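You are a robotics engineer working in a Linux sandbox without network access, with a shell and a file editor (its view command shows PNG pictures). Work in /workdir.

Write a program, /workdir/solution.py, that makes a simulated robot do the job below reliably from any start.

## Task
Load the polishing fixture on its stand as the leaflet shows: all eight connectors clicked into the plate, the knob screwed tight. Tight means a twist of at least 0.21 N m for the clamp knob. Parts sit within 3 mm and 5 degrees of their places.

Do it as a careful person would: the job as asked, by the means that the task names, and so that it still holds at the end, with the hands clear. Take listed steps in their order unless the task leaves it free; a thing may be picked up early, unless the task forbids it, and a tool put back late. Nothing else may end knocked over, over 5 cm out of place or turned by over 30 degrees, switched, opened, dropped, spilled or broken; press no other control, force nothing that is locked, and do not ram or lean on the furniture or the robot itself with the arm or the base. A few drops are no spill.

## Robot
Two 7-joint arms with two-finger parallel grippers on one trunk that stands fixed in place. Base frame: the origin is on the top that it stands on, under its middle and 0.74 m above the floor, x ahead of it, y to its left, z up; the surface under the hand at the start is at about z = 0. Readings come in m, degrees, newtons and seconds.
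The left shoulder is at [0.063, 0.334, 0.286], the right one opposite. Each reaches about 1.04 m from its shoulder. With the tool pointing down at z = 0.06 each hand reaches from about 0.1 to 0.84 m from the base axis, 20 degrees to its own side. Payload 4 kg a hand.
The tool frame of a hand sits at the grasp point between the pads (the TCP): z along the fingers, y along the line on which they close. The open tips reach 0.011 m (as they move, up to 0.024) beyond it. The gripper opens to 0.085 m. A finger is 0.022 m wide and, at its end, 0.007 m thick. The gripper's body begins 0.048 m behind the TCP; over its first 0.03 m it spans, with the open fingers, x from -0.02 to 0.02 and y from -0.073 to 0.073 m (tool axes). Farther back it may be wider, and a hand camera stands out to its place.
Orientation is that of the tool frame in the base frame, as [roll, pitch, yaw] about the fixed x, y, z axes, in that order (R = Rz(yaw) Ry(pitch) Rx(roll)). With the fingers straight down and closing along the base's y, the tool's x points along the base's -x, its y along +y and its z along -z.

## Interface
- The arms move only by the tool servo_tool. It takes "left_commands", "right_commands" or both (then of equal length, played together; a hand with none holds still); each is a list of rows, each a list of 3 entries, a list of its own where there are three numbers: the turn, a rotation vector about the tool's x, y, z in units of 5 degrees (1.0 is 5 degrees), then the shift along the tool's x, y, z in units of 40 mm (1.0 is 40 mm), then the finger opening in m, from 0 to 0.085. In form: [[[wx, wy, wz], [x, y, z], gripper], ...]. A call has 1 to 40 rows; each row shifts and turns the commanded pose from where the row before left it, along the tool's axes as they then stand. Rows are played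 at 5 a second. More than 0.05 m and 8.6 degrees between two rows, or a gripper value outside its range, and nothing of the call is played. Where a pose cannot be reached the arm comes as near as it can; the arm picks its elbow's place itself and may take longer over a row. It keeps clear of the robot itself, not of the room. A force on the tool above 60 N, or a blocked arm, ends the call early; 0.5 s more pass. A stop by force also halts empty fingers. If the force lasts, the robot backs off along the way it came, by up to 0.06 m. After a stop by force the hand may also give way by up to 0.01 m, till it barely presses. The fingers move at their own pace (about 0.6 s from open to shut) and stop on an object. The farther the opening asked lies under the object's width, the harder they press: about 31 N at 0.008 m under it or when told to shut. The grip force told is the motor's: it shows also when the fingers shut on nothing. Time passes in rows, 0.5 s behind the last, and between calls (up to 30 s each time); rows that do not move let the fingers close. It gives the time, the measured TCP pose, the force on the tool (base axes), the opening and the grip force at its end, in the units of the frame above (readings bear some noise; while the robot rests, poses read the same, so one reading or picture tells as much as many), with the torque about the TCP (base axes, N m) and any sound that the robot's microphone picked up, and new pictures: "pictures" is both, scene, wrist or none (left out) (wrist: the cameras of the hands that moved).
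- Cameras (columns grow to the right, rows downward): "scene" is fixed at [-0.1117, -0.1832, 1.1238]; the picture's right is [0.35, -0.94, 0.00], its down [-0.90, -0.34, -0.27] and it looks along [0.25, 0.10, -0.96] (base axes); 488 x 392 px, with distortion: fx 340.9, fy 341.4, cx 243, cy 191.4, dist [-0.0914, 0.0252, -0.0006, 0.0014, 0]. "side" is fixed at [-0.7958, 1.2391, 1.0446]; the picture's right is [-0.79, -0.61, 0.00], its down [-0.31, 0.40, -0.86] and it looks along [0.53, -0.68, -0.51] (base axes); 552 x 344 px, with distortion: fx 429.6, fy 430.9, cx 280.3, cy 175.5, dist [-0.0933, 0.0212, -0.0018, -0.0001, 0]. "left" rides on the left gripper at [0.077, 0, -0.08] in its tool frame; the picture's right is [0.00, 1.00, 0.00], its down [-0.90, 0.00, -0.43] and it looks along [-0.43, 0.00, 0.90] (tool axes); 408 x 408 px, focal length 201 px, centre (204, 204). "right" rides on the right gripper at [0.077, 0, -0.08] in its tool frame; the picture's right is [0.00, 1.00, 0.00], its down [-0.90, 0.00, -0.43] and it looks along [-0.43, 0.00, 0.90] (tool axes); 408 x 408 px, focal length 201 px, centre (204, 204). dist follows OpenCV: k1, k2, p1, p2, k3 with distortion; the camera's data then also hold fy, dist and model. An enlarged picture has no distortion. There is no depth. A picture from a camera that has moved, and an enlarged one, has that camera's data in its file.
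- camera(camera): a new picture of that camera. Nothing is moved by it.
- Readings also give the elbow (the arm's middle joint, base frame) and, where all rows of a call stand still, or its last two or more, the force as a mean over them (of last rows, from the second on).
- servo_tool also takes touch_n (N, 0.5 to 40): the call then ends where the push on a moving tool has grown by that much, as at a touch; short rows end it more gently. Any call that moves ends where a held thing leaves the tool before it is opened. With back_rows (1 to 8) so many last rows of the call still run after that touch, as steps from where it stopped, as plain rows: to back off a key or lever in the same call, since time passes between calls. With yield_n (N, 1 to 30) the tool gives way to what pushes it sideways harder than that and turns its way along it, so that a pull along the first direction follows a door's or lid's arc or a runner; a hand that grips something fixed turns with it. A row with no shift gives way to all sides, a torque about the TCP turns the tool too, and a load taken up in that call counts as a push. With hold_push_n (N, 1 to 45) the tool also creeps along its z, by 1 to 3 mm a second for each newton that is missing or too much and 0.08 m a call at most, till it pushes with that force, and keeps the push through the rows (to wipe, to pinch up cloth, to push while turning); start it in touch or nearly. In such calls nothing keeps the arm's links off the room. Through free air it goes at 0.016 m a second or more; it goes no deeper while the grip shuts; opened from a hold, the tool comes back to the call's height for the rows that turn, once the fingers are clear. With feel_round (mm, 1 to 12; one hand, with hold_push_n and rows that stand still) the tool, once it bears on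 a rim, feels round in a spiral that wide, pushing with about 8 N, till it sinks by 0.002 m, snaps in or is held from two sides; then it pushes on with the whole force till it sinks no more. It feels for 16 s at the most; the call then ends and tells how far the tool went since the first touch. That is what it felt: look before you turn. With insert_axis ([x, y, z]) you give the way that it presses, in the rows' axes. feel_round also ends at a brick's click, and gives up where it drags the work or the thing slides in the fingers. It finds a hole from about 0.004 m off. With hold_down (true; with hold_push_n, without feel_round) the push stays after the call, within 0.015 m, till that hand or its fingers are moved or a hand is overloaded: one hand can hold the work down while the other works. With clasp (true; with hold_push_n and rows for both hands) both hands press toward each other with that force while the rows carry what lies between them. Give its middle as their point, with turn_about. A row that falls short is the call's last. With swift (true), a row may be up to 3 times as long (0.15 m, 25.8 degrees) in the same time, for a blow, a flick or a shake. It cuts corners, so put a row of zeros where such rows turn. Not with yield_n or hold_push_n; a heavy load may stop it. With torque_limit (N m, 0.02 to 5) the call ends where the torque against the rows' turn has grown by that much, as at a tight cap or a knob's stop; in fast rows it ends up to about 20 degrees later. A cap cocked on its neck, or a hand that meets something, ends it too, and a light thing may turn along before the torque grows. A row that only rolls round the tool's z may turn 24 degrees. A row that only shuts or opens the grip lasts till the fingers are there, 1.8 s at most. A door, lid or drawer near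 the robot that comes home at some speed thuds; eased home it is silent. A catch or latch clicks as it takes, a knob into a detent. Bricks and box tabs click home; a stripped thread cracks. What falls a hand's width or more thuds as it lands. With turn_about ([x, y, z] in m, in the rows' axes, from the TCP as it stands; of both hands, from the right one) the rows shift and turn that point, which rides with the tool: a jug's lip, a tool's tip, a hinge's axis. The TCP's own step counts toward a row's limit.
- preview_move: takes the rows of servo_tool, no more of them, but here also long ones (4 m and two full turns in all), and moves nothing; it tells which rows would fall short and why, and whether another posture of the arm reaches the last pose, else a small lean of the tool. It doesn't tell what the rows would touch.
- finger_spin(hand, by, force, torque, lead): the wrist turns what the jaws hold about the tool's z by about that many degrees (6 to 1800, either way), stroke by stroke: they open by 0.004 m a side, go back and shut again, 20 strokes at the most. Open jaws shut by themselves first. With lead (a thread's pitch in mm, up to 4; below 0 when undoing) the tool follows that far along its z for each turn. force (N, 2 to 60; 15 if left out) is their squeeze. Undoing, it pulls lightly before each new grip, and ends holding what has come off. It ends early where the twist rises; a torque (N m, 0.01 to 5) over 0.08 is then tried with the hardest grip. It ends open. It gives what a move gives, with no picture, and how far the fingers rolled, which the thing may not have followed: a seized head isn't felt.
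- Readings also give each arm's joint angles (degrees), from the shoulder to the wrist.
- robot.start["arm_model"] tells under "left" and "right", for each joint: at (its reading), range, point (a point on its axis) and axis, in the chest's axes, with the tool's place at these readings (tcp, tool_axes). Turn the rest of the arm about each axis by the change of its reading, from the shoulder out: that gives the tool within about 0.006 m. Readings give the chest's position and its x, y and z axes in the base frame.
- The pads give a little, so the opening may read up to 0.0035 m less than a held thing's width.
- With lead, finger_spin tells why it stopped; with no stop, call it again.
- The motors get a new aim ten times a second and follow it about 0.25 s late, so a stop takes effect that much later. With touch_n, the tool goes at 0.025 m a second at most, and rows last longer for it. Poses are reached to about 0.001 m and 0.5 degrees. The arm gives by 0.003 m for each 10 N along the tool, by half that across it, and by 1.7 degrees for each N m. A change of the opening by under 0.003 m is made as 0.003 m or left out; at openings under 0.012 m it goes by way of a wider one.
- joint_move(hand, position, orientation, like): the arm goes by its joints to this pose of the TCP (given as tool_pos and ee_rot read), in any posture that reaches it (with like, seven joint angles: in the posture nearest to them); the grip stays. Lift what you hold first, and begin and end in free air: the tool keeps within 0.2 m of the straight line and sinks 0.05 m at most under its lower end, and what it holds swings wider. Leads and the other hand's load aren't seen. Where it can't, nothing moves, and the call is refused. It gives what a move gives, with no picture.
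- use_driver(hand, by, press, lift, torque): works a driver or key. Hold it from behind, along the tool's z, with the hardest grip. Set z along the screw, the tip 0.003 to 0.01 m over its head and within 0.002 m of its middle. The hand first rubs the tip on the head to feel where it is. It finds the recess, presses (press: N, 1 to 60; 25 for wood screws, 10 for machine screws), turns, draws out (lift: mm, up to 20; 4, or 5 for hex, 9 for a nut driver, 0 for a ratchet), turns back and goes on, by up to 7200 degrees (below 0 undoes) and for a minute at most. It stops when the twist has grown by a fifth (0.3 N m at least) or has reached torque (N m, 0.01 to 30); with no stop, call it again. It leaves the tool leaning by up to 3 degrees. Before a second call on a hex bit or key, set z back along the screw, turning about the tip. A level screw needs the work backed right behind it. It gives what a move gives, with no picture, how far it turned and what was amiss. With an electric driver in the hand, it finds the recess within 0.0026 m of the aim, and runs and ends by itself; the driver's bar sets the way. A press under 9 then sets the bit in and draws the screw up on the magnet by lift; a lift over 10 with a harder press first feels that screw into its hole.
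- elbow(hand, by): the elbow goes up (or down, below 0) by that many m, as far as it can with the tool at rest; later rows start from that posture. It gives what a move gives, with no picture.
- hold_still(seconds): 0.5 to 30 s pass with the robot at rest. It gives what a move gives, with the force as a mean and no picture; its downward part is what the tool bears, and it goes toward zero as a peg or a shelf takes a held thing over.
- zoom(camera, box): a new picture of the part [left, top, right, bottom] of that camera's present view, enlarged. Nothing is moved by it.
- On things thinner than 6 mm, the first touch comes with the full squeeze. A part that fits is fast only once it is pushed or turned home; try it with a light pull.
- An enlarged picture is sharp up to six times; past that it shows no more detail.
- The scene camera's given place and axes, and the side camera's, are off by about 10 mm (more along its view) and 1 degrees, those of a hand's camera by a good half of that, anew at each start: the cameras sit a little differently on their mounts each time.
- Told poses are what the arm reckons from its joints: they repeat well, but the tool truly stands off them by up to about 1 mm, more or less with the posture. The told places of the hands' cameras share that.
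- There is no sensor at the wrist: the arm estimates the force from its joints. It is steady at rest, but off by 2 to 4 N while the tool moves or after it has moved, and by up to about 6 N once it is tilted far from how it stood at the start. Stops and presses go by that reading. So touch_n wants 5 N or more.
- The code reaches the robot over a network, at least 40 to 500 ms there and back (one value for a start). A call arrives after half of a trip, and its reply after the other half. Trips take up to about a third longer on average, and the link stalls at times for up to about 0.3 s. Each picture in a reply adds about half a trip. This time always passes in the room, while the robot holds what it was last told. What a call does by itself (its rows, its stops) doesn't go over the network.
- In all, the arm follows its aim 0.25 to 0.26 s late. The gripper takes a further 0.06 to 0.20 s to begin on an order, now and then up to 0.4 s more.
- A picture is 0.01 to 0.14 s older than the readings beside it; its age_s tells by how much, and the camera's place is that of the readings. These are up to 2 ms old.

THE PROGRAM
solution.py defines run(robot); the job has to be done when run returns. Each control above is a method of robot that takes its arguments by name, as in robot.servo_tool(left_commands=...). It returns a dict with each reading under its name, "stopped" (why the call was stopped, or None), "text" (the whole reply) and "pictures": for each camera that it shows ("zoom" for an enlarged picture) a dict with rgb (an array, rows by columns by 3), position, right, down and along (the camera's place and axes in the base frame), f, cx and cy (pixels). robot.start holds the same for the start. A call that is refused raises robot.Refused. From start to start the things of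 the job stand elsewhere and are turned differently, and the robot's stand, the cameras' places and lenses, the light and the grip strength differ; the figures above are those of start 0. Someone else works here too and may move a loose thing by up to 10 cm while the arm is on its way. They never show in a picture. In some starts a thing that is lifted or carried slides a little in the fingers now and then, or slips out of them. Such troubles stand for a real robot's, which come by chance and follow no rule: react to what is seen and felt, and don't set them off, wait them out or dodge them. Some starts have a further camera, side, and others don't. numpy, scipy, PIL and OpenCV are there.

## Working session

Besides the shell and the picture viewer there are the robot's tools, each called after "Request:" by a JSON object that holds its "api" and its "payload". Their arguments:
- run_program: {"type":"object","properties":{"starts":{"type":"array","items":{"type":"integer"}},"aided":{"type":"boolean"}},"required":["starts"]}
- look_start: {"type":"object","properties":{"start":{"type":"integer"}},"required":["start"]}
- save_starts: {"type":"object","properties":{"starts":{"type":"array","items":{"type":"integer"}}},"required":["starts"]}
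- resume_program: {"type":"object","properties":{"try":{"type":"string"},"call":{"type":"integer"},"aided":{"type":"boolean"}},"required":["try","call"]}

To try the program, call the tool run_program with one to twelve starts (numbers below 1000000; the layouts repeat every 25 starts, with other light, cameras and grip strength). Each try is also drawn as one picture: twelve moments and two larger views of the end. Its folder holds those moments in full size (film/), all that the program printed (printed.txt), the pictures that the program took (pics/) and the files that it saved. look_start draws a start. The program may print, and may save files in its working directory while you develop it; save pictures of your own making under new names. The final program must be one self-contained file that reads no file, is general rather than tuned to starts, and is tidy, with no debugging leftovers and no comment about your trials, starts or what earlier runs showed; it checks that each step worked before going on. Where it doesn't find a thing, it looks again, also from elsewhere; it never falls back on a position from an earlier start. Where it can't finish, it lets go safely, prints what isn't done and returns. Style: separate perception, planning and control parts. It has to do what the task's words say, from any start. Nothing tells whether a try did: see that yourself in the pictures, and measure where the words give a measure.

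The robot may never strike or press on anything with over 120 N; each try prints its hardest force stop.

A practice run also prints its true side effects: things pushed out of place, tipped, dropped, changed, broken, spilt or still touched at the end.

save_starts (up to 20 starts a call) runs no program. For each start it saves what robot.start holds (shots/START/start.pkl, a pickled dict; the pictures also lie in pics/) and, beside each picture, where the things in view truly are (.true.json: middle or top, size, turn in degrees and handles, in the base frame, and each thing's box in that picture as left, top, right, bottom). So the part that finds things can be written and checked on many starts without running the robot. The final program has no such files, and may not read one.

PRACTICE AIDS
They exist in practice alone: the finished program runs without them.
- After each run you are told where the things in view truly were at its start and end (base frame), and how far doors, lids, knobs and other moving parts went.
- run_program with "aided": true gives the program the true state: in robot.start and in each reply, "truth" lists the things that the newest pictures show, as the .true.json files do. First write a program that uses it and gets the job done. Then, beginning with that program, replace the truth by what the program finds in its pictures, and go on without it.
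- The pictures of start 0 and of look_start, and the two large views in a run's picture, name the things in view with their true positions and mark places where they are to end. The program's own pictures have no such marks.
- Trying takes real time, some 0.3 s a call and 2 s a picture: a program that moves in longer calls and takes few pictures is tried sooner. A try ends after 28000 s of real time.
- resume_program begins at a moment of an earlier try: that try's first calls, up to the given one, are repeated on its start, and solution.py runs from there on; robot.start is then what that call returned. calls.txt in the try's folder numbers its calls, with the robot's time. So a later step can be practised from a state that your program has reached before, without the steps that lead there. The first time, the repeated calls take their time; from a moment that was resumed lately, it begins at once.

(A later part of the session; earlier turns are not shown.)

```bash
cd /workdir; cat src/i_job.py
```

```text
# ======================================================================================================
# The job
# ======================================================================================================

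STACK = {PLATE: 0.030, GUIDE: 0.058, LARGE_RING: 0.0865, SMALL_RING: 0.1005, KNOB: 0.1145}
BENCH_MIDDLE = (0.25, -0.05)
SEARCH_SPOTS = np.array([(x, y, 0) for x in (0.3, 0.05, 0.52) for y in (-0.1, 0.15, -0.35, 0.4, -0.58)])
STRAY = 0.13
SURE, SURE_ASKEW = 0.5, 0.65


class Lookout:
    """Keeps the world up to date by taking views."""

    def __init__(self, robot, world, pilot):
        self.world, self.pilot, self.arms = world, pilot, pilot.planner.arms
        self.scene, self.glimpses = Camera(robot, "scene"), []

    def is_free(self, pose, seeker):
        """Whether nothing else that is known lies at this place."""
        others = [thing for thing in self.world.things if thing is not seeker and thing.carrier is None]
        return not any(thing.kind.covers(apply(inverse(thing.pose), pose[:3, 3])) for thing in others)

    def search(self, camera, table, thing):
        """The pose at which an enlarged view confirms the thing on this map, or None."""
        for guess in table.guesses(thing.kind, 4, 0.5):
            if self.is_free(guess, thing):
                fit = fit_on_table(camera.look(apply(guess, thing.kind.hull(15))), thing.kind, guess, any_yaw=True)
                if fit.score > SURE and fit.seen > 0.5:
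                    return fit.pose if thing.place is None else turned_like(fit.pose, thing.pose, thing.kind.period)
        return None

    def search_askew(self, camera, thing):
        """The pose of a round part that rests on something near where it was lost, or None."""
        kind, near = thing.kind, upright(*thing.pose[:2, 3], 0, yaw_of(thing.pose))
        view = camera.look(apply(near, ring_points(STRAY + kind.radius, 0.02)))
        guess = fit_askew(view, kind, shifted(near, STACK[kind] * UP), STRAY).pose
        fit = fit_askew(camera.look(apply(guess, kind.hull(15))), kind, guess, 8 * MM)
        return fit.pose if fit.score > SURE_ASKEW and fit.seen > 0.7 else None

    def without_known_blue(self, view):
        for connector in self.world.all(CONNECTOR):
            view.hide(apply(connector.pose, CONNECTOR.hull(3)))
        view.hide(apply(self.world.one(LEAFLET).pose, LEAFLET.outline.points))
        return view

    def search_connector(self, camera, thing):
        """The pose of a connector near where it was lost, or None. It takes this view and one from elsewhere."""
        spot = bluest_spot(self.without_known_blue(camera.look()), thing.pose, 1.5 * STRAY)
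        view = self.without_known_blue(camera.look(spot + ring_points(0.06, 0)))
        fits = [fit_silhouette([view, other], spot) for other in self.glimpses[-3:] if np.linalg.norm(view.eye - other.eye) > 0.04]
        self.glimpses.append(view)
        fit = max(fits, key=lambda fit: fit.score, default=None)
        if fit is None or fit.score < SURE_ASKEW:
            return None
        return fit.pose if lean_of(fit.pose) > FALLEN_LEAN else turned_like(fit.pose, thing.pose, 90)

    def scan(self, camera, centre, reach):
        """Look for the lost things by their footprints on the mat."""
        table = TableMap(camera.look(), centre, reach)
        for thing in [thing for thing in self.world.lost if thing.kind is not CONNECTOR]:
            pose = self.search(camera, table, thing)
            if pose is not None:
                self.world.find(thing, pose)

    def scan_closely(self, camera, centre):
        """Look for the things that were lost near this point: in their places after all, or astray."""
        for thing in [thing for thing in self.world.lost if thing.place is not None and apart(thing.pose, frame(centre)) < 0.3]:
            search = self.search_connector if thing.kind is CONNECTOR else self.search_askew
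            if thing.carrier and self.is_there(camera, thing):
                self.world.find(thing, thing.pose, thing.carrier)
            elif thing.kind is not HOLDER and (pose := search(camera, thing)) is not None:
                self.world.find(thing, pose)

    def learn_bench(self):
        """Register the scene camera on the things found so far, and find the leaflet, the mat and the partition in it."""
        if not self.world.things:
            return
        self.scene.mount = self.scene.told
        drift, score = find_drift(self.scene.look(), [(thing.kind, thing.pose) for thing in self.world.things])
        if score < 0.4:
            return
        self.scene.mount = drift @ self.scene.told
        self.scan(self.scene, BENCH_MIDDLE, 0.7)
        view, stand = self.scene.look(), self.world.one(STAND)
        leaflet = max((fit_leaflet([view], guess, 20) for guess in guess_leaflet(view)), key=lambda fit: fit.score)
        if stand and leaflet.score > 0.3:
            self.world.things.append(Thing(LEAFLET, leaflet.pose))
            self.world.mat = mat_corners(view)
            self.world.partition = find_partition(self.world.mat, bench_frame(stand.pose, leaflet.pose), leaflet.pose)

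    def survey(self):
        """Find everything on the bench. Fingers that don't stand out against their background are turned to another."""
        self.world.lost += [Thing(kind, None) for kind in (STAND, HOLDER, HOLDER, PLATE, GUIDE, LARGE_RING, SMALL_RING, KNOB)]
        for arm in self.arms:
            for _ in range(4):
                if arm.camera.calibrate():
                    break
                arm.move(arm.aim @ upright(0, 0, 0, -20 * np.sign(arm.joints[6])))
            self.scan(arm.camera, BENCH_MIDDLE, 0.6)
        self.learn_bench()
        self.seek()
        for holder in self.world.all(HOLDER):
            self.world.things += [Thing(CONNECTOR, frame((spot + 8 * UP) * MM), holder) for spot in SLOT_SPOTS]

    def look_from_above(self):
        for arm in self.arms:
            self.pilot.rest(arm)
        if self.world.partition is None:
            self.learn_bench()
        else:
            self.scan(self.scene, BENCH_MIDDLE, 0.7)

    def look_down_on(self, spot):
        viewpoint = self.pilot.planner.viewpoint(spot, self.pilot.busy)
        if viewpoint:
            arm, joints = viewpoint
            self.pilot.travel(arm, joints)
            self.scan(arm.camera, spot, 0.3)
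            self.scan_closely(arm.camera, spot)
            if self.world.partition is None:
                self.learn_bench()

    def seek(self):
        """Look for what is lost: around where it was, then with the scene camera, then from one place after another."""
        self.glimpses.clear()
        last = [thing.pose[:3, 3] * (1, 1, 0) for thing in self.world.lost if thing.place is not None]
        close = [spot + offset for spot in last for offset in ((0, 0, 0), *ring_points(0.08, 0, 3))]
        looks = [*[partial(self.look_down_on, spot) for spot in close], self.look_from_above,
                 *[partial(self.look_down_on, spot) for spot in SEARCH_SPOTS]]
        for look in looks:
            if not self.world.missing():
                return
            try:
                look()
            except Setback as setback:
                print(f"While looking around, {setback}.")
        if self.world.missing():
            raise Failure(f"the {self.world.missing().name} isn't found")

    def track(self, view, thing):
        """Correct the place of a thing that should be where it was; tells whether it is, or None if it is hidden."""
        height = 0 if thing.carrier is None else STACK[thing.kind]
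        pose = thing.pose if thing.kind is CONNECTOR else upright(*thing.pose[:2, 3], height, yaw_of(thing.pose))
        fit = fit_on_table(view, thing.kind, pose)
        if fit.seen < 0.12 and not view.shows(view.project(apply(pose, thing.kind.hull()))).all():
            return None
        if thing.carrier is None and thing.kind.is_round and fit.score < SURE_ASKEW:
            askew = fit_askew(view, thing.kind, thing.pose, 6 * MM)
            fit = askew if askew.score > max(SURE_ASKEW, fit.score + 0.2) else fit
        if fit.score > SURE - 0.05:
            thing.put(fit.pose, thing.carrier)
        return fit.score > SURE - 0.05

    def is_there(self, camera, thing):
        """Whether an enlarged view shows the thing in its place; None if it is hidden."""
        view = camera.look(apply(thing.pose, thing.kind.hull(10)))
        if thing.kind is not CONNECTOR:
            return self.track(view, thing)
        return (thing.carrier or self.track(view, thing)) and shows_connector(view, thing.pose)

    def miss(self, thing):
        self.world.lose(thing)
        raise Setback(f"the {thing.kind.name} isn't seen in its place")

    def check_around(self, arm, centre):
        """Follow the loose things near the hand that somebody has moved; tells whether there were any."""
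        view, moved = arm.camera.look(), False
        for thing in self.world.things:
            if thing.carrier is None and thing.kind not in (STAND, LEAFLET, CONNECTOR) and apart(thing.pose, centre) < 0.25:
                in_sight = np.mean(view.shows(view.project(apply(thing.pose, thing.kind.hull())))) > 0.5
                if in_sight and fit_on_table(view, thing.kind, thing.pose).score < 0.4:
                    pose = self.search(arm.camera, TableMap(view, thing.pose[:2, 3], STRAY + thing.kind.radius), thing)
                    if pose is not None:
                        moved |= apart(pose, thing.pose) > 8 * MM
                        thing.put(pose)
        return moved

    def check_part(self, arm, part):
        """Measure a part that is about to be taken; a connector in a holder is measured by that."""
        thing = part.carrier or part
        view = arm.camera.look(apply(thing.pose, thing.kind.hull(10)))
        if not self.track(view, thing):
            self.miss(thing)
        if part.kind is CONNECTOR and shows_connector(view, part.pose) is False:
            self.miss(part)

    def check_hold(self, arm, part, seat, leeway):
        """Measure the held part in the fingers, and what it is to be set on; tells whether the part has slid."""
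        anchor = seat.carrier
        points = [apply(part.pose, part.kind.hull(12)), *([apply(anchor.pose, anchor.kind.hull(5))] if anchor else [])]
        view = arm.camera.look(np.vstack(points))
        fit = fit_held(view, part.kind, part.pose, leeway)
        slid = has_slid(part.pose, fit.pose) and (part.kind is not CONNECTOR or leeway is ANY_SLIDE)
        if fit.score > 0.35:
            part.put(fit.pose, arm)
        view.hide(apply(part.pose, part.kind.hull(2)))
        if anchor and self.track(view, anchor) is False and part.kind is CONNECTOR:
            raise Setback(f"the {anchor.kind.name} isn't seen in its place")
        return slid


ENTRIES = {PLATE: 10 * MM, CONNECTOR: 10 * MM, GUIDE: 67 * MM, LARGE_RING: 38.5 * MM, SMALL_RING: 24.5 * MM, KNOB: 10.5 * MM}
CLEAR_HEIGHT = 0.17
TOUCH = 9
PUSH_FORCES, PUSH_LEANS = range(13, 50, 4), (0.14, 0.22, 0.08)
KNOB_LEAD, KNOB_TURNS, KNOB_TORQUE = 1.25, 6, 0.32


def tool_over(part, seat, height):
    """The tool's pose that holds the part this high over the seat, turned the nearest way that fits."""
    return shifted(turned_like(seat.pose, part.pose, part.kind.period), height * UP) @ inverse(part.place)


class Handler:
    """Takes parts and sets them down."""

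    def __init__(self, world, pilot, lookout):
        self.world, self.pilot, self.lookout = world, pilot, lookout
        self.held, self.height_in_doubt = None, False

    def descend(self, arm, stance, way):
        """Follow the way down but for its last pose, once the arm is known to reach that."""
        if not arm.can_reach(*way):
            arm.shunned.append(stance.joints)
            raise Setback(f"the {arm.side} arm can't come down in this posture")
        arm.move(*way[:-1])

    def pick(self, arm, stance):
        part, grip, grasp = stance.target, GRIPS[stance.target.kind], stance.grasp.pose
        self.pilot.travel(arm, stance.joints)
        if self.lookout.check_around(arm, part.pose):
            raise Setback("something was moved")
        self.lookout.check_part(arm, part)
        near = max(0.07 - part.pose[2, 3], (part.kind.size[2] + 8) * MM) - grip.tips * MM
        arm.opening = grip.opening()
        above = shifted(part.pose @ grasp, rise_over(part.pose) * UP)
        self.descend(arm, stance, [above, shifted(part.pose @ grasp, near * UP), part.pose @ grasp])
        try:
            self.lookout.check_part(arm, part)
            goal = part.pose @ grasp
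            arm.move(shifted(goal, near * UP), goal, step=0.005, touch_n=TOUCH)
            if arm.pose[2, 3] > goal[2, 3] + 2.5 * MM:
                raise Setback(f"the fingers met something beside the {part.kind.name}")
            self.close_on(arm, part, stance.grasp)
        finally:
            arm.rise_to(above[2, 3])

    def close_on(self, arm, part, grasp):
        """A fallen connector is taken just above what it lies on, and the fingers' gap tells which way round it is."""
        grip, fallen = GRIPS[part.kind], is_fallen(part)
        if fallen:
            arm.sink(7 * MM, TOUCH, 2 * MM)
            arm.rise_to(arm.pose[2, 3] + MM)
        arm.set_fingers(0.0)
        if abs(arm.gap - grip.width(grasp.yaw)) > 4 * MM:
            arm.set_fingers(grip.opening())
            raise Setback(f"the fingers didn't close on the {part.kind.name}")
        part.put(part.pose, arm)
        part.place[1, 3] = inverse(grasp.pose)[1, 3]
        if fallen and (arm.gap > 8.4 * MM) != (abs(part.place[1, 0]) > 0.7):
            part.place = part.place @ upright(0, 0, 0, 90)
        self.held, self.height_in_doubt = part, False

    def let_go(self, arm):
        """Open the fingers; gives the part that was in them."""
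        part, self.held = self.held, None
        part.put(part.pose)
        arm.set_fingers(GRIPS[part.kind].opening())
        return part

    def check_grip(self, arm):
        if self.held and arm.gap < 2 * MM:
            part = self.let_go(arm)
            self.world.lose(part)
            arm.rise_to(CLEAR_HEIGHT)
            raise Setback(f"the {part.kind.name} slipped out")

    def check_hold(self, arm, seat, leeway):
        """A connector is easily mixed up with others behind it, so its slide is confirmed from higher up."""
        self.check_grip(arm)
        part, held_at, start = self.held, self.held.place, arm.aim
        slid = self.lookout.check_hold(arm, part, seat, leeway)
        if slid and part.kind is CONNECTOR:
            part.place = held_at
            arm.move(shifted(start, 0.04 * UP))
            slid = self.lookout.check_hold(arm, part, seat, leeway)
            arm.move(start)
        if slid:
            self.height_in_doubt = True
            raise Setback(f"the {part.kind.name} has slid in the fingers")

    def place(self, arm, stance):
        part, seat = self.held, stance.target
        self.check_grip(arm)
        self.pilot.travel(arm, stance.joints)
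        self.check_hold(arm, seat, ANY_SLIDE)
        if seat.carrier is None:
            seat.put(turned_like(seat.pose, part.pose, 0))
        entry = ENTRIES[part.kind] if seat.carrier else 0.0
        above = tool_over(part, seat, rise_over(seat.pose))
        self.descend(arm, stance, [above, tool_over(part, seat, entry + 14 * MM), tool_over(part, seat, 0)])
        try:
            self.check_hold(arm, seat, STEADY)
            if part.kind is CONNECTOR and seat.carrier and self.height_in_doubt:
                self.gauge(arm, seat)
            goal = tool_over(part, seat, 0)
            arm.move(tool_over(part, seat, entry + 7 * MM), step=0.005)
            if seat.carrier is None:
                self.sink(arm, shifted(goal, -10 * MM * UP), TOUCH)
            elif part.kind is CONNECTOR:
                self.click_in(arm, seat, goal)
            elif part.kind is KNOB:
                self.screw_on(arm, goal)
            else:
                self.lower(arm, goal)
            self.let_go(arm).put(seat.pose, seat.carrier)
        except Failure:
            self.let_go(arm)
            raise
        finally:
            arm.rise_to(above[2, 3])
        if self.lookout.is_there(arm.camera, part) is False:
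            self.lookout.miss(part)

    def sink(self, arm, goal, force, step=4 * MM):
        """Go straight down until the force is felt or the goal is passed; gives the height left."""
        arm.sink(arm.aim[2, 3] - goal[2, 3] + 5 * MM, force, step)
        self.check_grip(arm)
        return arm.pose[2, 3] - goal[2, 3]

    def gauge(self, arm, seat):
        """Touch the connector on the rim of its socket, to learn how low it hangs in the fingers."""
        part, hover, rim = self.held, arm.aim, seat.pose[2, 3] + ENTRIES[CONNECTOR]
        arm.move(shifted(tool_over(part, seat, 22 * MM), 4 * MM * hover[:3, 1]), step=0.005)
        self.sink(arm, tool_over(part, seat, 5 * MM), TOUCH - 2)
        if not arm.stopped:
            raise Setback("the connector doesn't touch its socket")
        part.put(at_height(arm.camera.pose[:3, 3], part.pose, rim), arm)
        arm.rise_to(tool_over(part, seat, 22 * MM)[2, 3])
        self.lookout.check_hold(arm, part, seat, AT_KNOWN_HEIGHT)
        self.height_in_doubt = False

    def lower(self, arm, goal):
        if self.sink(arm, goal, TOUCH) > 2.5 * MM:
            arm.feel_in(TOUCH)
            if self.sink(arm, goal, TOUCH + 3) > 2.5 * MM:
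                raise Setback(f"the {self.held.kind.name} doesn't go down")

    def click_in(self, arm, seat, goal):
        """Only the click tells that a connector is home. The push leans inwards, so that the plate doesn't tip."""
        arm.heard = ""
        if self.sink(arm, goal, TOUCH - 1, 2.5 * MM) > 8 * MM and "snap" not in arm.heard:
            arm.feel_in(TOUCH)
        if "snap" in arm.heard:
            return arm.rise_to(arm.pose[2, 3])
        if arm.pose[2, 3] - goal[2, 3] > 8 * MM or apart(arm.pose, goal) > 4 * MM:
            self.height_in_doubt = True
            raise Setback("the connector doesn't find its socket")
        inward, touching = unit((seat.carrier.pose - seat.pose)[:3, 3] * (1, 1, 0)), arm.aim
        for lean in PUSH_LEANS:
            self.push_home(arm, lean * inward - UP)
            if "snap" in arm.heard:
                return
            arm.set_fingers(GRIPS[CONNECTOR].opening())
            arm.move(touching)
            arm.set_fingers(0.0)
        raise Failure("a connector doesn't click")

    def push_home(self, arm, way):
        """Push harder and harder until the click is heard, or the fingers stray or slide; then ease off."""
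        touching, start = arm.aim, arm.pose
        for force in PUSH_FORCES:
            arm.press(touching, force * way)
            if "snap" in arm.heard or arm.stopped or apart(arm.pose, start) > 2.2 * MM or start[2, 3] - arm.pose[2, 3] > 7 * MM:
                break
        arm.move(shifted(touching, (arm.pose[2, 3] - start[2, 3]) * UP), step=0.004)

    def screw_on(self, arm, goal):
        """The knob is tight once the twist has risen to the torque after its whole thread; if it jams early, it is undone."""
        if self.sink(arm, goal, 6) > (KNOB_TURNS * KNOB_LEAD + 2) * MM:
            arm.feel_in(TOUCH)
        turned = 0
        for _ in range(8):
            turned += arm.spin(1800, force=15, torque=KNOB_TORQUE, lead=KNOB_LEAD)
            if "rose to the torque" in (arm.stopped or ""):
                if turned > 360 * KNOB_TURNS / 2:
                    return
                arm.spin(-turned - 180, force=30, lead=-KNOB_LEAD)
                turned = 0
        raise Failure("the clamp knob doesn't come tight")

    def put_down(self, arm):
        """Set the held part on whatever is under it."""
        arm.sink(arm.aim[2, 3], TOUCH, 4 * MM)
        self.let_go(arm)
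        arm.rise_to(CLEAR_HEIGHT)


STEP_NAMES = ("the plate on its stand", "the far four connectors", "the near four connectors", "the boot guide",
              "the large ring weight", "the small ring weight", "the clamp knob")


@dataclass
class Step:
    """A step of the leaflet: its parts, and the seats that they go into."""
    parts: list
    seats: list

    def open_ends(self):
        """The parts and the seats that are still to be joined."""
        pairs = [(part, seat) for part in self.parts for seat in self.seats
                 if part.carrier is seat.carrier and apart(part.pose, seat.pose) < 10 * MM]
        joined = [one for pair in pairs for one in pair]
        return [part for part in self.parts if part not in joined], [seat for seat in self.seats if seat not in joined]


def leaflet_steps(world):
    """The steps that STEP_NAMES lists. A seated plate has the axes of the stand."""
    stand, plate, guide = world.one(STAND), world.one(PLATE), world.one(GUIDE)
    bench = inverse(bench_frame(stand.pose, world.one(LEAFLET).pose))
    far, near = sorted(world.all(HOLDER), key=lambda holder: -(bench @ holder.pose)[1, 3])

    def sockets(side):
        spots = [spot for spot in (SOCKET_SPOTS + 3 * UP) * MM if side * apply(bench @ stand.pose, spot)[1] > 0]
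        return [Thing(CONNECTOR, frame(spot), plate) for spot in spots]

    def stacking(kind, carrier):
        return Step([world.one(kind)], [Thing(kind, frame((STACK[kind] - STACK.get(carrier.kind, 0)) * UP), carrier)])

    return [stacking(PLATE, stand), Step(world.on(far), sockets(1)), Step(world.on(near), sockets(-1)), stacking(GUIDE, plate),
            *[stacking(kind, guide) for kind in (LARGE_RING, SMALL_RING, KNOB)]]


MOST_TRIES = 20


class Job:
    def __init__(self, robot):
        self.world, self.arms = World(), [Arm(robot, side) for side in ("left", "right")]
        self.planner = Planner(self.world, self.arms)
        self.pilot = Pilot(self.planner)
        self.lookout = Lookout(robot, self.world, self.pilot)
        self.handler = Handler(self.world, self.pilot, self.lookout)
        self.steps_done = 0

    def bring_held(self, seats):
        """Bring the held part into one of the seats, or else to a free spot."""
        arm, part = self.pilot.busy, self.handler.held
        self.handler.check_grip(arm)
        stance = self.planner.onward(arm, part, seats)
        if not stance:
            raise Setback(f"there is no place for the {part.kind.name}")
        self.handler.place(arm, stance)

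    def bring_one(self, parts, seats):
        """Bring one of the parts into one of the seats, or to a free spot on its way there."""
        transfer = self.planner.next_transfer(parts, seats, self.pilot.busy)
        if not transfer:
            self.pilot.forget()
            raise Setback(f"no grasp brings the {parts[0].kind.name} on")
        try:
            self.handler.pick(transfer.arm, transfer.pick)
        except Setback:
            transfer.arm.shunned.append(transfer.pick.joints)
            raise
        self.handler.place(transfer.arm, transfer.place)

    def work_through(self, step):
        tries = 0
        while (ends := step.open_ends())[1]:
            try:
                self.bring_held(ends[1]) if self.handler.held else self.bring_one(*ends)
            except Setback as setback:
                print(f"Setback: {setback}.")
            self.lookout.seek()
            tries += 1
            if len(step.open_ends()[1]) < len(ends[1]):
                tries = 0
                self.pilot.forget()
            elif tries > MOST_TRIES:
                raise Failure("too many setbacks in a row")

    def work(self):
        self.lookout.survey()
        for step in leaflet_steps(self.world):
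            self.work_through(step)
            self.steps_done += 1

    def stand_down(self):
        """Set down what is still held, and take the hands out of the way."""
        self.pilot.forget()
        for tries_left in reversed(range(5)):
            try:
                if self.handler.held:
                    self.bring_held([]) if tries_left > 1 else self.handler.put_down(self.pilot.busy)
                for arm in self.arms:
                    self.pilot.rest(arm)
                return
            except Setback as setback:
                print(f"While standing down, {setback}.")


def run(robot):
    job = Job(robot)
    try:
        job.work()
    except Exception as failure:
        print(f"Stopped ({type(failure).__name__}): {failure}.")
    job.stand_down()
    left = STEP_NAMES[job.steps_done:]
    print(f"Not done: {', '.join(left)}." if left else "The fixture is loaded and the knob is tight.")
```

```bash
cd /workdir; cat src/h_control.py
```

```text
# ======================================================================================================
# Control
# ======================================================================================================

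class Setback(Exception):
    """Something didn't work out; the step may be tried again."""


class Failure(Exception):
    """The job can't go on."""


class Camera:
    """The scene camera, or the camera of an arm. Its mount is its pose in the base frame or in the tool's."""

    def __init__(self, robot, name, arm=None):
        self.robot, self.name, self.arm = robot, name, arm
        self.told = told_pose(robot.start["pictures"][name])
        self.mount = inverse(arm.pose) @ self.told if arm else self.told
        self.lens = View(robot.start["pictures"][name], self.told)

    @property
    def pose(self):
        return self.arm.pose @ self.mount if self.arm else self.mount

    def view(self, picture):
        return View(picture, self.pose, *((self.arm.pose, self.arm.gap) if self.arm else ()))

    def enlarge(self, low, high):
        return self.view(self.robot.zoom(camera=self.name, box=[int(edge) for edge in (*low, *high)])["pictures"]["zoom"])

    def look(self, points=None):
        """A new view: the whole picture, or the part of it that shows these points."""
        if points is None:
            return self.view(self.robot.camera(camera=self.name)["pictures"][self.name])
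        self.lens.pose, size = self.pose, self.lens.size
        pixels = np.clip(self.lens.project(points), 0, size)
        half = np.clip(np.max(np.ptp(pixels, axis=0) / size), 1 / 6, 1) * size / 2
        centre = np.clip((pixels.min(axis=0) + pixels.max(axis=0)) / 2, half, size - half)
        return self.enlarge(centre - half, centre + half)

    def calibrate(self):
        """Find the camera's true place on the hand from the open fingers; tells whether they were made out."""
        tips = [box_corners(*box((-16, 16), (side * 34, side * 64), (-34, 20))) for side in (-1, 1)]
        mount, score = find_mount([self.look(apply(self.arm.pose, tip)) for tip in tips])
        if score > 0.8:
            self.mount = mount
        return score > 0.8


class Arm:
    """One arm: its last readings, the sounds heard so far, the pose that it aims at, and the moves that it can make.

    Rows count from the aim, not from the measured pose, which strays a little and gives under a load.
    """

    def __init__(self, robot, side):
        self.robot, self.side = robot, side
        chest = frame(robot.start["chest position"], np.transpose(robot.start["chest axes"]))
        self.kinematics = Kinematics(robot.start["arm_model"][side], chest)
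        self.shunned, self.opening, self.heard = [], WIDEST, ""
        self.note(robot.start)
        self.camera = Camera(robot, side, self)

    def note(self, reply, aim=None):
        turn = Rotation.from_euler("xyz", reply[f"{self.side}_ee_rot"], degrees=True).as_matrix()
        self.pose = frame(reply[f"{self.side}_tool_pos"], turn)
        self.joints, self.gap = np.array(reply[f"{self.side}_joint angles"], float), reply[f"{self.side}_finger_gap"]
        self.stopped = reply.get("stopped")
        self.heard += "".join(line for line in reply.get("text", "").splitlines() if line.startswith("heard"))
        give = (3 + 0.6 * np.linalg.norm(reply[f"{self.side}_force"])) * MM
        self.aim = aim if aim is not None and not self.stopped and np.linalg.norm(aim[:3, 3] - self.pose[:3, 3]) < give else self.pose

    def rows(self, targets, step):
        """The rows that lead straight through the targets, each with the pose at which it ends."""
        rows, start = [], self.aim
        for target in targets:
            turn, shift = turn_vector(start[:3, :3].T @ target[:3, :3]), target[:3, 3] - start[:3, 3]
            count = int(max(np.linalg.norm(shift) / step, np.linalg.norm(turn) / 6)) + 1
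            poses = [frame(start[:3, 3] + shift * share, start[:3, :3] @ turning(turn * share)) for share in np.linspace(0, 1, count + 1)]
            rows += [([*np.round([turn / 5 / count, shift @ before[:3, :3] / 0.04 / count], 6).tolist(), float(self.opening)], after)
                     for before, after in zip(poses, poses[1:])]
            start = target
        return rows

    def play(self, rows, **options):
        for first in range(0, len(rows), 40):
            commands, ends = zip(*rows[first:first + 40])
            try:
                self.note(self.robot.servo_tool(**{f"{self.side}_commands": list(commands)}, pictures="none", **options), ends[-1])
            except self.robot.Refused as refusal:
                raise Setback(f"a move was refused: {refusal}") from refusal
            if self.stopped:
                break

    def move(self, *targets, step=0.02, **options):
        self.play(self.rows(targets, step), **options)

    def sink(self, depth, force, step):
        """Go straight down until this force is felt."""
        start = self.aim
        self.move(shifted(start, -depth * UP), step=step, touch_n=force)
        if self.stopped and apart(start, self.pose) < 2 * MM:
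            self.aim = shifted(start, (self.pose[2, 3] - start[2, 3]) * UP)

    def rise_to(self, height):
        if self.aim[2, 3] < height:
            self.move(shifted(self.aim, (height - self.aim[2, 3]) * UP))

    def press(self, touching, force):
        """Press with this force on what the tool just touches at that pose."""
        self.move(shifted(touching, self.kinematics.compliance(self.joints) @ force), step=0.002)

    def set_fingers(self, opening):
        self.opening = opening
        self.move(self.aim, self.aim)

    def feel_in(self, force):
        """Feel round for the hole under the held part."""
        self.move(self.aim, self.aim, hold_push_n=force, feel_round=3, insert_axis=(-self.pose[2, :3]).tolist())
        self.aim = self.pose

    def can_reach(self, *targets):
        commands = [row for row, _ in self.rows(targets, 0.03)[:40]]
        return "fall short" not in self.robot.preview_move(**{f"{self.side}_commands": commands})["text"]

    def jump(self, joints):
        """Go straight to these joint angles."""
        pose = self.kinematics.forward(joints[None])[0][0]
        orientation = Rotation.from_matrix(pose[:3, :3]).as_euler("xyz", degrees=True)
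        try:
            self.note(self.robot.joint_move(hand=self.side, position=pose[:3, 3].tolist(), orientation=orientation.tolist(), like=joints.tolist()), pose)
        except self.robot.Refused as refusal:
            raise Setback(f"a joint move was refused: {refusal}") from refusal
        self.aim = shifted(self.aim, (self.pose[:3, 3] - self.aim[:3, 3]) / 2)
        if self.stopped or np.abs(self.joints - joints).max() > 25:
            raise Setback(f"the {self.side} arm didn't arrive: {self.stopped}")

    def spin(self, by, **options):
        """Turn what is between the fingers, which end open; gives how far they rolled."""
        reply = self.robot.finger_spin(hand=self.side, by=by, **options)
        self.note(reply)
        self.opening = self.gap
        return reply["fingers rolled"]


class Pilot:
    """Moves one arm at a time across the bench, while the other rests out of its way."""

    def __init__(self, planner):
        self.planner, self.busy = planner, None

    def follow(self, arm, goal):
        try:
            stops = self.planner.path(arm, goal)
            if not stops:
                raise Setback(f"the {arm.side} arm has no free path")
            for joints in stops:
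                arm.jump(joints)
        except Setback:
            arm.shunned.append(goal)
            raise

    def forget(self):
        """Give the shunned postures another chance."""
        for arm in self.planner.arms:
            arm.shunned.clear()

    def rest(self, arm):
        if np.abs(arm.joints - REST).max() > 15:
            self.follow(arm, REST)

    def travel(self, arm, goal):
        self.rest(self.planner.other(arm))
        self.busy = arm
        if np.abs(arm.joints - goal).max() > 3:
            self.follow(arm, goal)
```

```bash
cd /workdir; cat src/g_plan.py
```

```text
PATH_MARGIN = 15 * MM
MOST_LEAN, BENT = 35, 10
DICE = np.random.default_rng(0)


def line_points(start, end, step=2.5):
    return np.linspace(start, end, int(np.abs(end - start).max() / step) + 2)


def wrist_bend(joints):
    """How far the wrist is bent, up to what is enough: with a straight wrist, the robot finds no way to a stop."""
    return min(abs(joints[5]), BENT)


class PathSearch:
    """Joint paths with room to spare, by two trees that grow towards each other."""

    def __init__(self, space, gap, load, start, end):
        self.space, self.gap, self.load = space, gap, load
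        self.ends = np.array([start, end])
        self.spare = space.room(self.ends, gap, load) - MM

    def free(self, joints):
        """Near its ends, a path may have as little room as they have. A heavy part mustn't be tipped far."""
        distances = np.abs(joints[:, None] - self.ends).max(axis=2)
        margin = np.minimum(PATH_MARGIN, np.min(self.spare + distances * 0.4 * MM, axis=1))
        free = self.space.room(joints, self.gap, self.load) >= margin
        if self.load and self.load[0] is not CONNECTOR:
            poses = self.space.kinematics.forward(np.vstack([self.ends, joints]))[0] @ self.load[1]
            leans = np.array([lean_of(pose) for pose in poses])
            free &= leans[2:] < leans[:2].max() + MOST_LEAN
        return free

    def clear(self, start, end):
        points = line_points(start, end)
        return self.free(points[::5]).all() and self.free(points).all()

    def grow(self, tree, aim, most):
        """Grow the tree from its nearest node towards the aim; tells whether it got there."""
        path = min(tree, key=lambda path: np.linalg.norm(path[-1] - aim))
        points = line_points(path[-1], aim)
        reached = np.append(self.free(points[:most]), False).argmin()
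        if reached > 2 or reached == len(points):
            tree.append(path + [points[reached - 1]])
        return reached == len(points)

    def shortened(self, path):
        for _ in range(3):
            points = np.vstack([np.linspace(a, b, 3, endpoint=False) for a, b in zip(path, path[1:])] + [path[-1]])[::-1]
            path, index = [points[0]], 0
            while index < len(points) - 1:
                stops = [k for k in range(index + 2, len(points)) if wrist_bend(points[k]) == BENT or k == len(points) - 1]
                index = next((k for k in reversed(stops) if self.clear(points[index], points[k])), index + 1)
                path.append(points[index])
        return path[::-1]

    def find(self, rounds=400):
        start, end = self.ends
        if self.clear(start, end):
            return [start, end]
        trees = [[[start]], [[end]]]
        low, high = self.space.kinematics.limits.T + [[4], [-4]]
        for count in range(rounds):
            one, other = trees[count % 2], trees[1 - count % 2]
            aim = start + DICE.random() * (end - start) + DICE.normal(0, min(15 + count / 2, 70), 7)
            self.grow(one, np.clip(aim, low, high), 16)
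            if self.grow(other, one[-1][-1], None):
                return self.shortened(trees[0][-1] + trees[1][-1][-2::-1])
        return None


def in_legs(kinematics, path):
    """The path's stops, with more of them where the tool would stray far from the straight line."""
    stops = []
    for start, end in zip(path, path[1:]):
        track = kinematics.forward(np.linspace(start, end, 13))[0][:, :3, 3]
        strays = np.linalg.norm(track - np.linspace(track[0], track[-1], 13), axis=1).max() > 0.16
        sinks = track[:, 2].min() < track[[0, -1], 2].min() - 0.035
        middle = max((start + share * (end - start) for share in (0.5, 0.35, 0.65)), key=wrist_bend)
        stops += in_legs(kinematics, [start, middle, end]) if strays or sinks else [end]
    return stops


@dataclass(frozen=True)
class Grasp:
    """The tool's pose in the frame of a part, and the yaw and tilt by which it goes."""
    yaw: int
    tilt: int
    pose: np.ndarray


@dataclass(frozen=True)
class Grip:
    """How a kind is held, in mm: its widths along y and x, the height of the fingertips over its bottom,
    and how much wider than it the fingers open."""
    widths: tuple
    tips: float
    spare: float

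    @property
    def yaws(self):
        return range(0, 360, 15 if len(self.widths) == 1 else 90)

    def width(self, yaw):
        return self.widths[yaw // 90 % len(self.widths)] * MM

    def opening(self):
        return (max(self.widths) + self.spare) * MM

    def grasp(self, yaw, tilt):
        """Tilted fingers take the part near their lower corner."""
        turn = pointing_down(yaw, tilt)
        on_tips = -6 * MM * np.sign(tilt), 0, finger_reach(self.width(yaw))
        return Grasp(yaw, tilt, frame((self.tips + 2.5 * abs(turn[2, 0])) * MM * UP - turn @ on_tips, turn))

    def grasps(self):
        return [self.grasp(yaw, tilt) for yaw in self.yaws for tilt in TILT_COSTS]


GRIPS = {PLATE: Grip((12,), 41, 24), CONNECTOR: Grip((8, 9), 16, 8), GUIDE: Grip((30,), 8, 14),
         LARGE_RING: Grip((56,), 4, 14), SMALL_RING: Grip((42,), 3.5, 14), KNOB: Grip((32,), 3.5, 14)}
TILT_COSTS = {0: 0, 15: 6, -15: 8, 30: 14, -30: 18, 45: 28}
HOVER = 0.145
ARM_CHANGE_COST = 7
LYING, FALLEN_LEAN = frame((27 * MM, 0, 4 * MM), turning((0, -90, 0))), 20


def is_fallen(part):
    return part.kind is CONNECTOR and part.carrier is None and lean_of(part.pose) > FALLEN_LEAN


def lying_on(spots):
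    """Seats in which a connector lies on these spots, pointing either way."""
    return [Thing(CONNECTOR, spot.pose @ upright(0, 0, 0, yaw) @ LYING) for spot in spots for yaw in (0, 180)]


def fallen_grasp(yaw, tilt, along):
    """A grasp on a lying connector: the fingers end level with its axis, and begin this many mm from its foot."""
    turn = pointing_down(180 * (tilt > 0), tilt)
    tips = np.array([1 + 11 * abs(turn[0, 0]), 0, along + 11 * abs(turn[2, 0])]) * MM
    return Grasp(0, tilt, upright(0, 0, 0, yaw) @ frame(tips - turn[:, 2] * finger_reach(8 * MM), turn))


RIGHTING = {-35: 3, 52: 3, 62: 3}
SHIFTING = {-55: 3, -75: 3, -90: 3, 90: 3, -120: 3, 120: 3, -105: 12, 75: 12, -70: 22, -95: 22, 100: 22, -125: 22, -85: -10, 95: -10}
FALLEN_GRASPS = [fallen_grasp(yaw, *way) for yaw in range(0, 360, 90) for way in {**RIGHTING, **SHIFTING}.items()]


def can_seat(kind, grasp):
    """The knob is spun about the tool's axis, so it has to be held straight."""
    return kind is not KNOB or grasp.tilt == 0


def is_seatable(held):
    """Whether a part that may have slid is still held well enough to be pushed or screwed home."""
    if held.kind is CONNECTOR:
        tips = apply(inverse(held.place), [(side * 6 * MM, 0, finger_reach(8 * MM)) for side in (-1, 1)])
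        return 12 * MM < tips[:, 2].min() < 23.5 * MM and np.hypot(*tips[:, :2].mean(axis=0)) < 8 * MM
    return held.kind is not KNOB or (lean_of(held.place) > 177 and np.hypot(*held.place[:2, 3]) < 2 * MM)


def rise_over(pose):
    """How far a part is lifted from this pose before it travels."""
    return max(HOVER - pose[2, 3], 0.06)


@dataclass
class Stance:
    """A way to come down on a part or a seat: the grasp, the joint angles above it and the cost."""
    target: Thing
    grasp: Grasp
    joints: np.ndarray
    cost: float


@dataclass
class Transfer:
    arm: object
    pick: Stance
    place: Stance
    cost: float


def stances(space, targets, grasps, shunned):
    """The few cheapest stances for each target and grasp, but for those near a shunned posture."""
    keys = [(target, grasp) for target in targets for grasp in grasps if target.pose[2] @ grasp.pose[:, 2] < -0.4]
    if not keys:
        return []
    tools = np.array([target.pose @ grasp.pose for target, grasp in keys])
    backs = np.outer([rise_over(target.pose) for target, _ in keys], UP)
    costs, joints = space.approaches(tools, backs, GRIPS[targets[0].kind].opening())
    for posture in shunned:
        costs[np.abs(joints - posture).max(axis=2) < 20] = np.inf
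    return [Stance(*keys[row], joints[row, column], costs[row, column])
            for row in range(len(keys)) for column in np.argsort(costs[row])[:5] if np.isfinite(costs[row, column])]


def pair_up(arm, picks, places, extra):
    """The cheapest transfer for each pair of part and seat that one grasp can join."""
    def table(group):
        return [np.array(column) for column in zip(*[(id(s.target), s.grasp.yaw, s.grasp.tilt, s.joints, s.cost) for s in group])]

    if not picks or not places:
        return []
    (parts, yaws, tilts, above, costs), (seats, seat_yaws, seat_tilts, above_seat, seat_costs) = table(picks), table(places)
    costs = costs + travel_time(arm.joints, above) + [TILT_COSTS.get(tilt, 0) + extra for tilt in tilts]
    period = picks[0].target.kind.period or 1
    rows, columns = np.nonzero((tilts[:, None] == seat_tilts) & ((yaws[:, None] - seat_yaws) % period == 0))
    totals = costs[rows] + seat_costs[columns] + travel_time(above[rows], above_seat[columns])
    order = np.argsort(totals)
    firsts = np.unique(np.column_stack([parts[rows], seats[columns]])[order], axis=0, return_index=True)[1]
    return [Transfer(arm, picks[rows[k]], places[columns[k]], totals[k]) for k in order[firsts]]


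def cheapest(transfers, part=None, seat=None):
    fitting = [one for one in transfers if part in (None, one.pick.target) and seat in (None, one.place.target)]
    return min(fitting, key=lambda transfer: transfer.cost, default=None)


REST = np.array([-55, -10, 0, 95, 0, 70, 0.0])
REGRASP_COST = 60


class Planner:
    """Chooses hands, grasps and paths. Of an arm it reads the kinematics, joints, gap and shunned postures."""

    def __init__(self, world, arms):
        self.world, self.arms = world, arms

    def other(self, arm):
        return next(other for other in self.arms if other is not arm)

    def obstacles(self, without=(), seats=()):
        things = [thing for thing in [*self.world.things, *seats] if thing not in without and thing.carrier not in self.arms]
        walls = [] if self.world.partition is None else [moved_balls(self.world.partition, PARTITION)]
        return np.vstack([MAST, *walls, *[moved_balls(thing.pose, BODIES[thing.kind]) for thing in things]])

    def space(self, arm, without=(), seats=(), other_joints=REST, floor=0.0):
        other = arm_balls(self.other(arm).kinematics, other_joints, self.other(arm).gap)
        return Space(arm.kinematics, np.vstack([self.obstacles(without, seats), other]), floor)

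    def picks(self, arm, parts, grasps):
        return [stance for part in parts for stance in stances(self.space(arm, [part]), [part], grasps, arm.shunned)]

    def places(self, arm, seats, grasps, part):
        """Each seat in the fixture is taken to be the last of them that is filled."""
        if not any(seat.carrier for seat in seats):
            return stances(self.space(arm, [part]), seats, grasps, arm.shunned)
        return [stance for seat in seats for stance in stances(self.space(arm, [seat, part], seats), [seat], grasps, arm.shunned)]

    def transfers(self, parts, seats, grasps, busy):
        return [transfer for arm in self.arms for transfer in pair_up(
            arm, self.picks(arm, parts, grasps), self.places(arm, seats, grasps, parts[0]), ARM_CHANGE_COST * (arm is not busy))]

    def free_spots(self, kind, near, count=8):
        """Seats on the bare mat, near a pose and well away from everything."""
        obstacles = np.vstack([self.obstacles(), *[column_balls(arm.kinematics) for arm in self.arms]])
        obstacles = obstacles[obstacles[:, 2] < 0.3]
        steps = np.arange(-0.36, 0.37, 0.02)
        spots = near[:2, 3] + np.array(list(itertools.product(steps, steps)))
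        room = np.array([min(np.min(np.linalg.norm(obstacles[:, :2] - spot, axis=1) - obstacles[:, 3]),
                             cv2.pointPolygonTest(self.world.mat.astype(np.float32), tuple(spot), True) - 0.04) for spot in spots])
        merit = np.where(room > kind.radius + 0.03, np.minimum(room - kind.radius, 0.06) - 0.15 * np.hypot(*(spots - near[:2, 3]).T), -np.inf)
        seats = []
        for _ in range(count):
            if np.isfinite(merit.max()):
                spot = spots[merit.argmax()]
                seats += [Thing(kind, upright(*spot, 0, yaw_of(near) + yaw)) for yaw in ([0] if kind.is_round else range(0, 180, 45))]
                merit[np.hypot(*(spots - spot).T) < 0.07] = -np.inf
        return seats

    def by_way_of(self, spots, part, seats, grasps, busy):
        """The first half of a transfer that changes its grasp or its hand at one of the free spots."""
        there, onward = [], []
        seating = [grasp for grasp in grasps if can_seat(part.kind, grasp)]
        for arm in self.arms:
            at_spots = self.places(arm, spots, grasps, part)
            there += pair_up(arm, self.picks(arm, [part], grasps), at_spots, ARM_CHANGE_COST * (arm is not busy))
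            onward += pair_up(arm, at_spots, self.places(arm, seats, seating, part), 0)
        halves = [(cheapest(there, seat=spot), cheapest(onward, part=spot)) for spot in spots]
        return cheapest([replace(one, cost=one.cost + other.cost) for one, other in halves if one and other])

    def righting(self, part, busy):
        """The transfer that stands a fallen connector on a free spot, or else lays it down where that can be done."""
        standing = self.free_spots(CONNECTOR, upright(*part.pose[:2, 3]))
        at_once = cheapest(self.transfers([part], standing, FALLEN_GRASPS, busy))
        return at_once or self.by_way_of(lying_on(standing), part, standing, FALLEN_GRASPS, busy)

    def matching(self, parts, seats, busy):
        """Match the parts to the seats, and give the cheapest transfer that brings one of them on."""
        kind = parts[0].kind
        grasps = GRIPS[kind].grasps()
        direct = self.transfers(parts, seats, [grasp for grasp in grasps if can_seat(kind, grasp)], busy)
        best = [[cheapest(direct, part, seat) for seat in seats] for part in parts]
        costs = np.array([[one.cost if one else REGRASP_COST for one in row] for row in best])
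        for row, column in sorted(zip(*linear_sum_assignment(costs)), key=lambda pair: costs[pair]):
            part, seat = parts[row], seats[column]
            if transfer := best[row][column] or self.by_way_of(self.free_spots(kind, seat.pose), part, [seat], grasps, busy):
                return transfer
        return cheapest(direct)

    def next_transfer(self, parts, seats, busy):
        """A fallen connector is stood up first; if it is hemmed in, the others make room for it."""
        for part in filter(is_fallen, parts):
            if transfer := self.righting(part, busy):
                return transfer
        standing = [part for part in parts if not is_fallen(part)]
        return self.matching(standing, seats, busy) if standing else None

    def onward(self, arm, part, seats):
        """The cheapest stance that sets down a part as it is held now: in one of the seats, or else on a free spot."""
        def at(targets, period):
            grasps = [Grasp(yaw, 0, upright(0, 0, 0, yaw) @ inverse(part.place)) for yaw in range(0, 360, period or 15)]
            return self.places(arm, targets, grasps, part)

        found = at(seats, part.kind.period) if is_seatable(part) else []
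        if not found:
            spots = self.free_spots(part.kind, upright(*part.pose[:2, 3]))
            found = at(spots, part.kind.period) or at(lying_on(spots) if part.kind is CONNECTOR else [], 90)
        return min(found, key=lambda stance: stance.cost + travel_time(arm.joints, stance.joints), default=None)

    def floor(self):
        """How high the hand travels: over all parts, and over everything while the bench isn't known."""
        return 0.35 if self.world.partition is None else 0.105

    def viewpoint(self, point, busy):
        """An arm and joint angles from which its camera looks down on the point, or None."""
        turns = [pointing_down(yaw, tilt) for yaw in range(0, 360, 30) for tilt in (0, 20, -15)]
        heights = self.floor() + np.array([0.17, 0.27])
        sights = [(turn, turn @ SIGHT_LINE[:3, 2], height) for turn in turns for height in heights]
        tools = np.array([frame(point - sight * height / -sight[2] - turn @ SIGHT_LINE[:3, 3], turn) for turn, sight, height in sights])
        best = np.inf, None
        for arm in self.arms:
            costs, joints = self.space(arm, floor=self.floor() + 0.02).approaches(tools, np.zeros((len(tools), 3)), arm.gap)
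            costs += travel_time(arm.joints, joints) + ARM_CHANGE_COST * (arm is not busy)
            for posture in arm.shunned:
                costs[np.abs(joints - posture).max(axis=2) < 20] = np.inf
            if costs.min() < best[0]:
                best = costs.min(), (arm, joints[np.unravel_index(costs.argmin(), costs.shape)])
        return best[1]

    def path(self, arm, goal):
        """Stops on the way to the goal's joint angles, or None."""
        load = next(((thing.kind, thing.place) for thing in self.world.on(arm)), None)
        space = self.space(arm, other_joints=self.other(arm).joints, floor=self.floor())
        path = PathSearch(space, arm.gap, load, arm.joints, goal).find()
        return path and in_legs(arm.kinematics, path)
```

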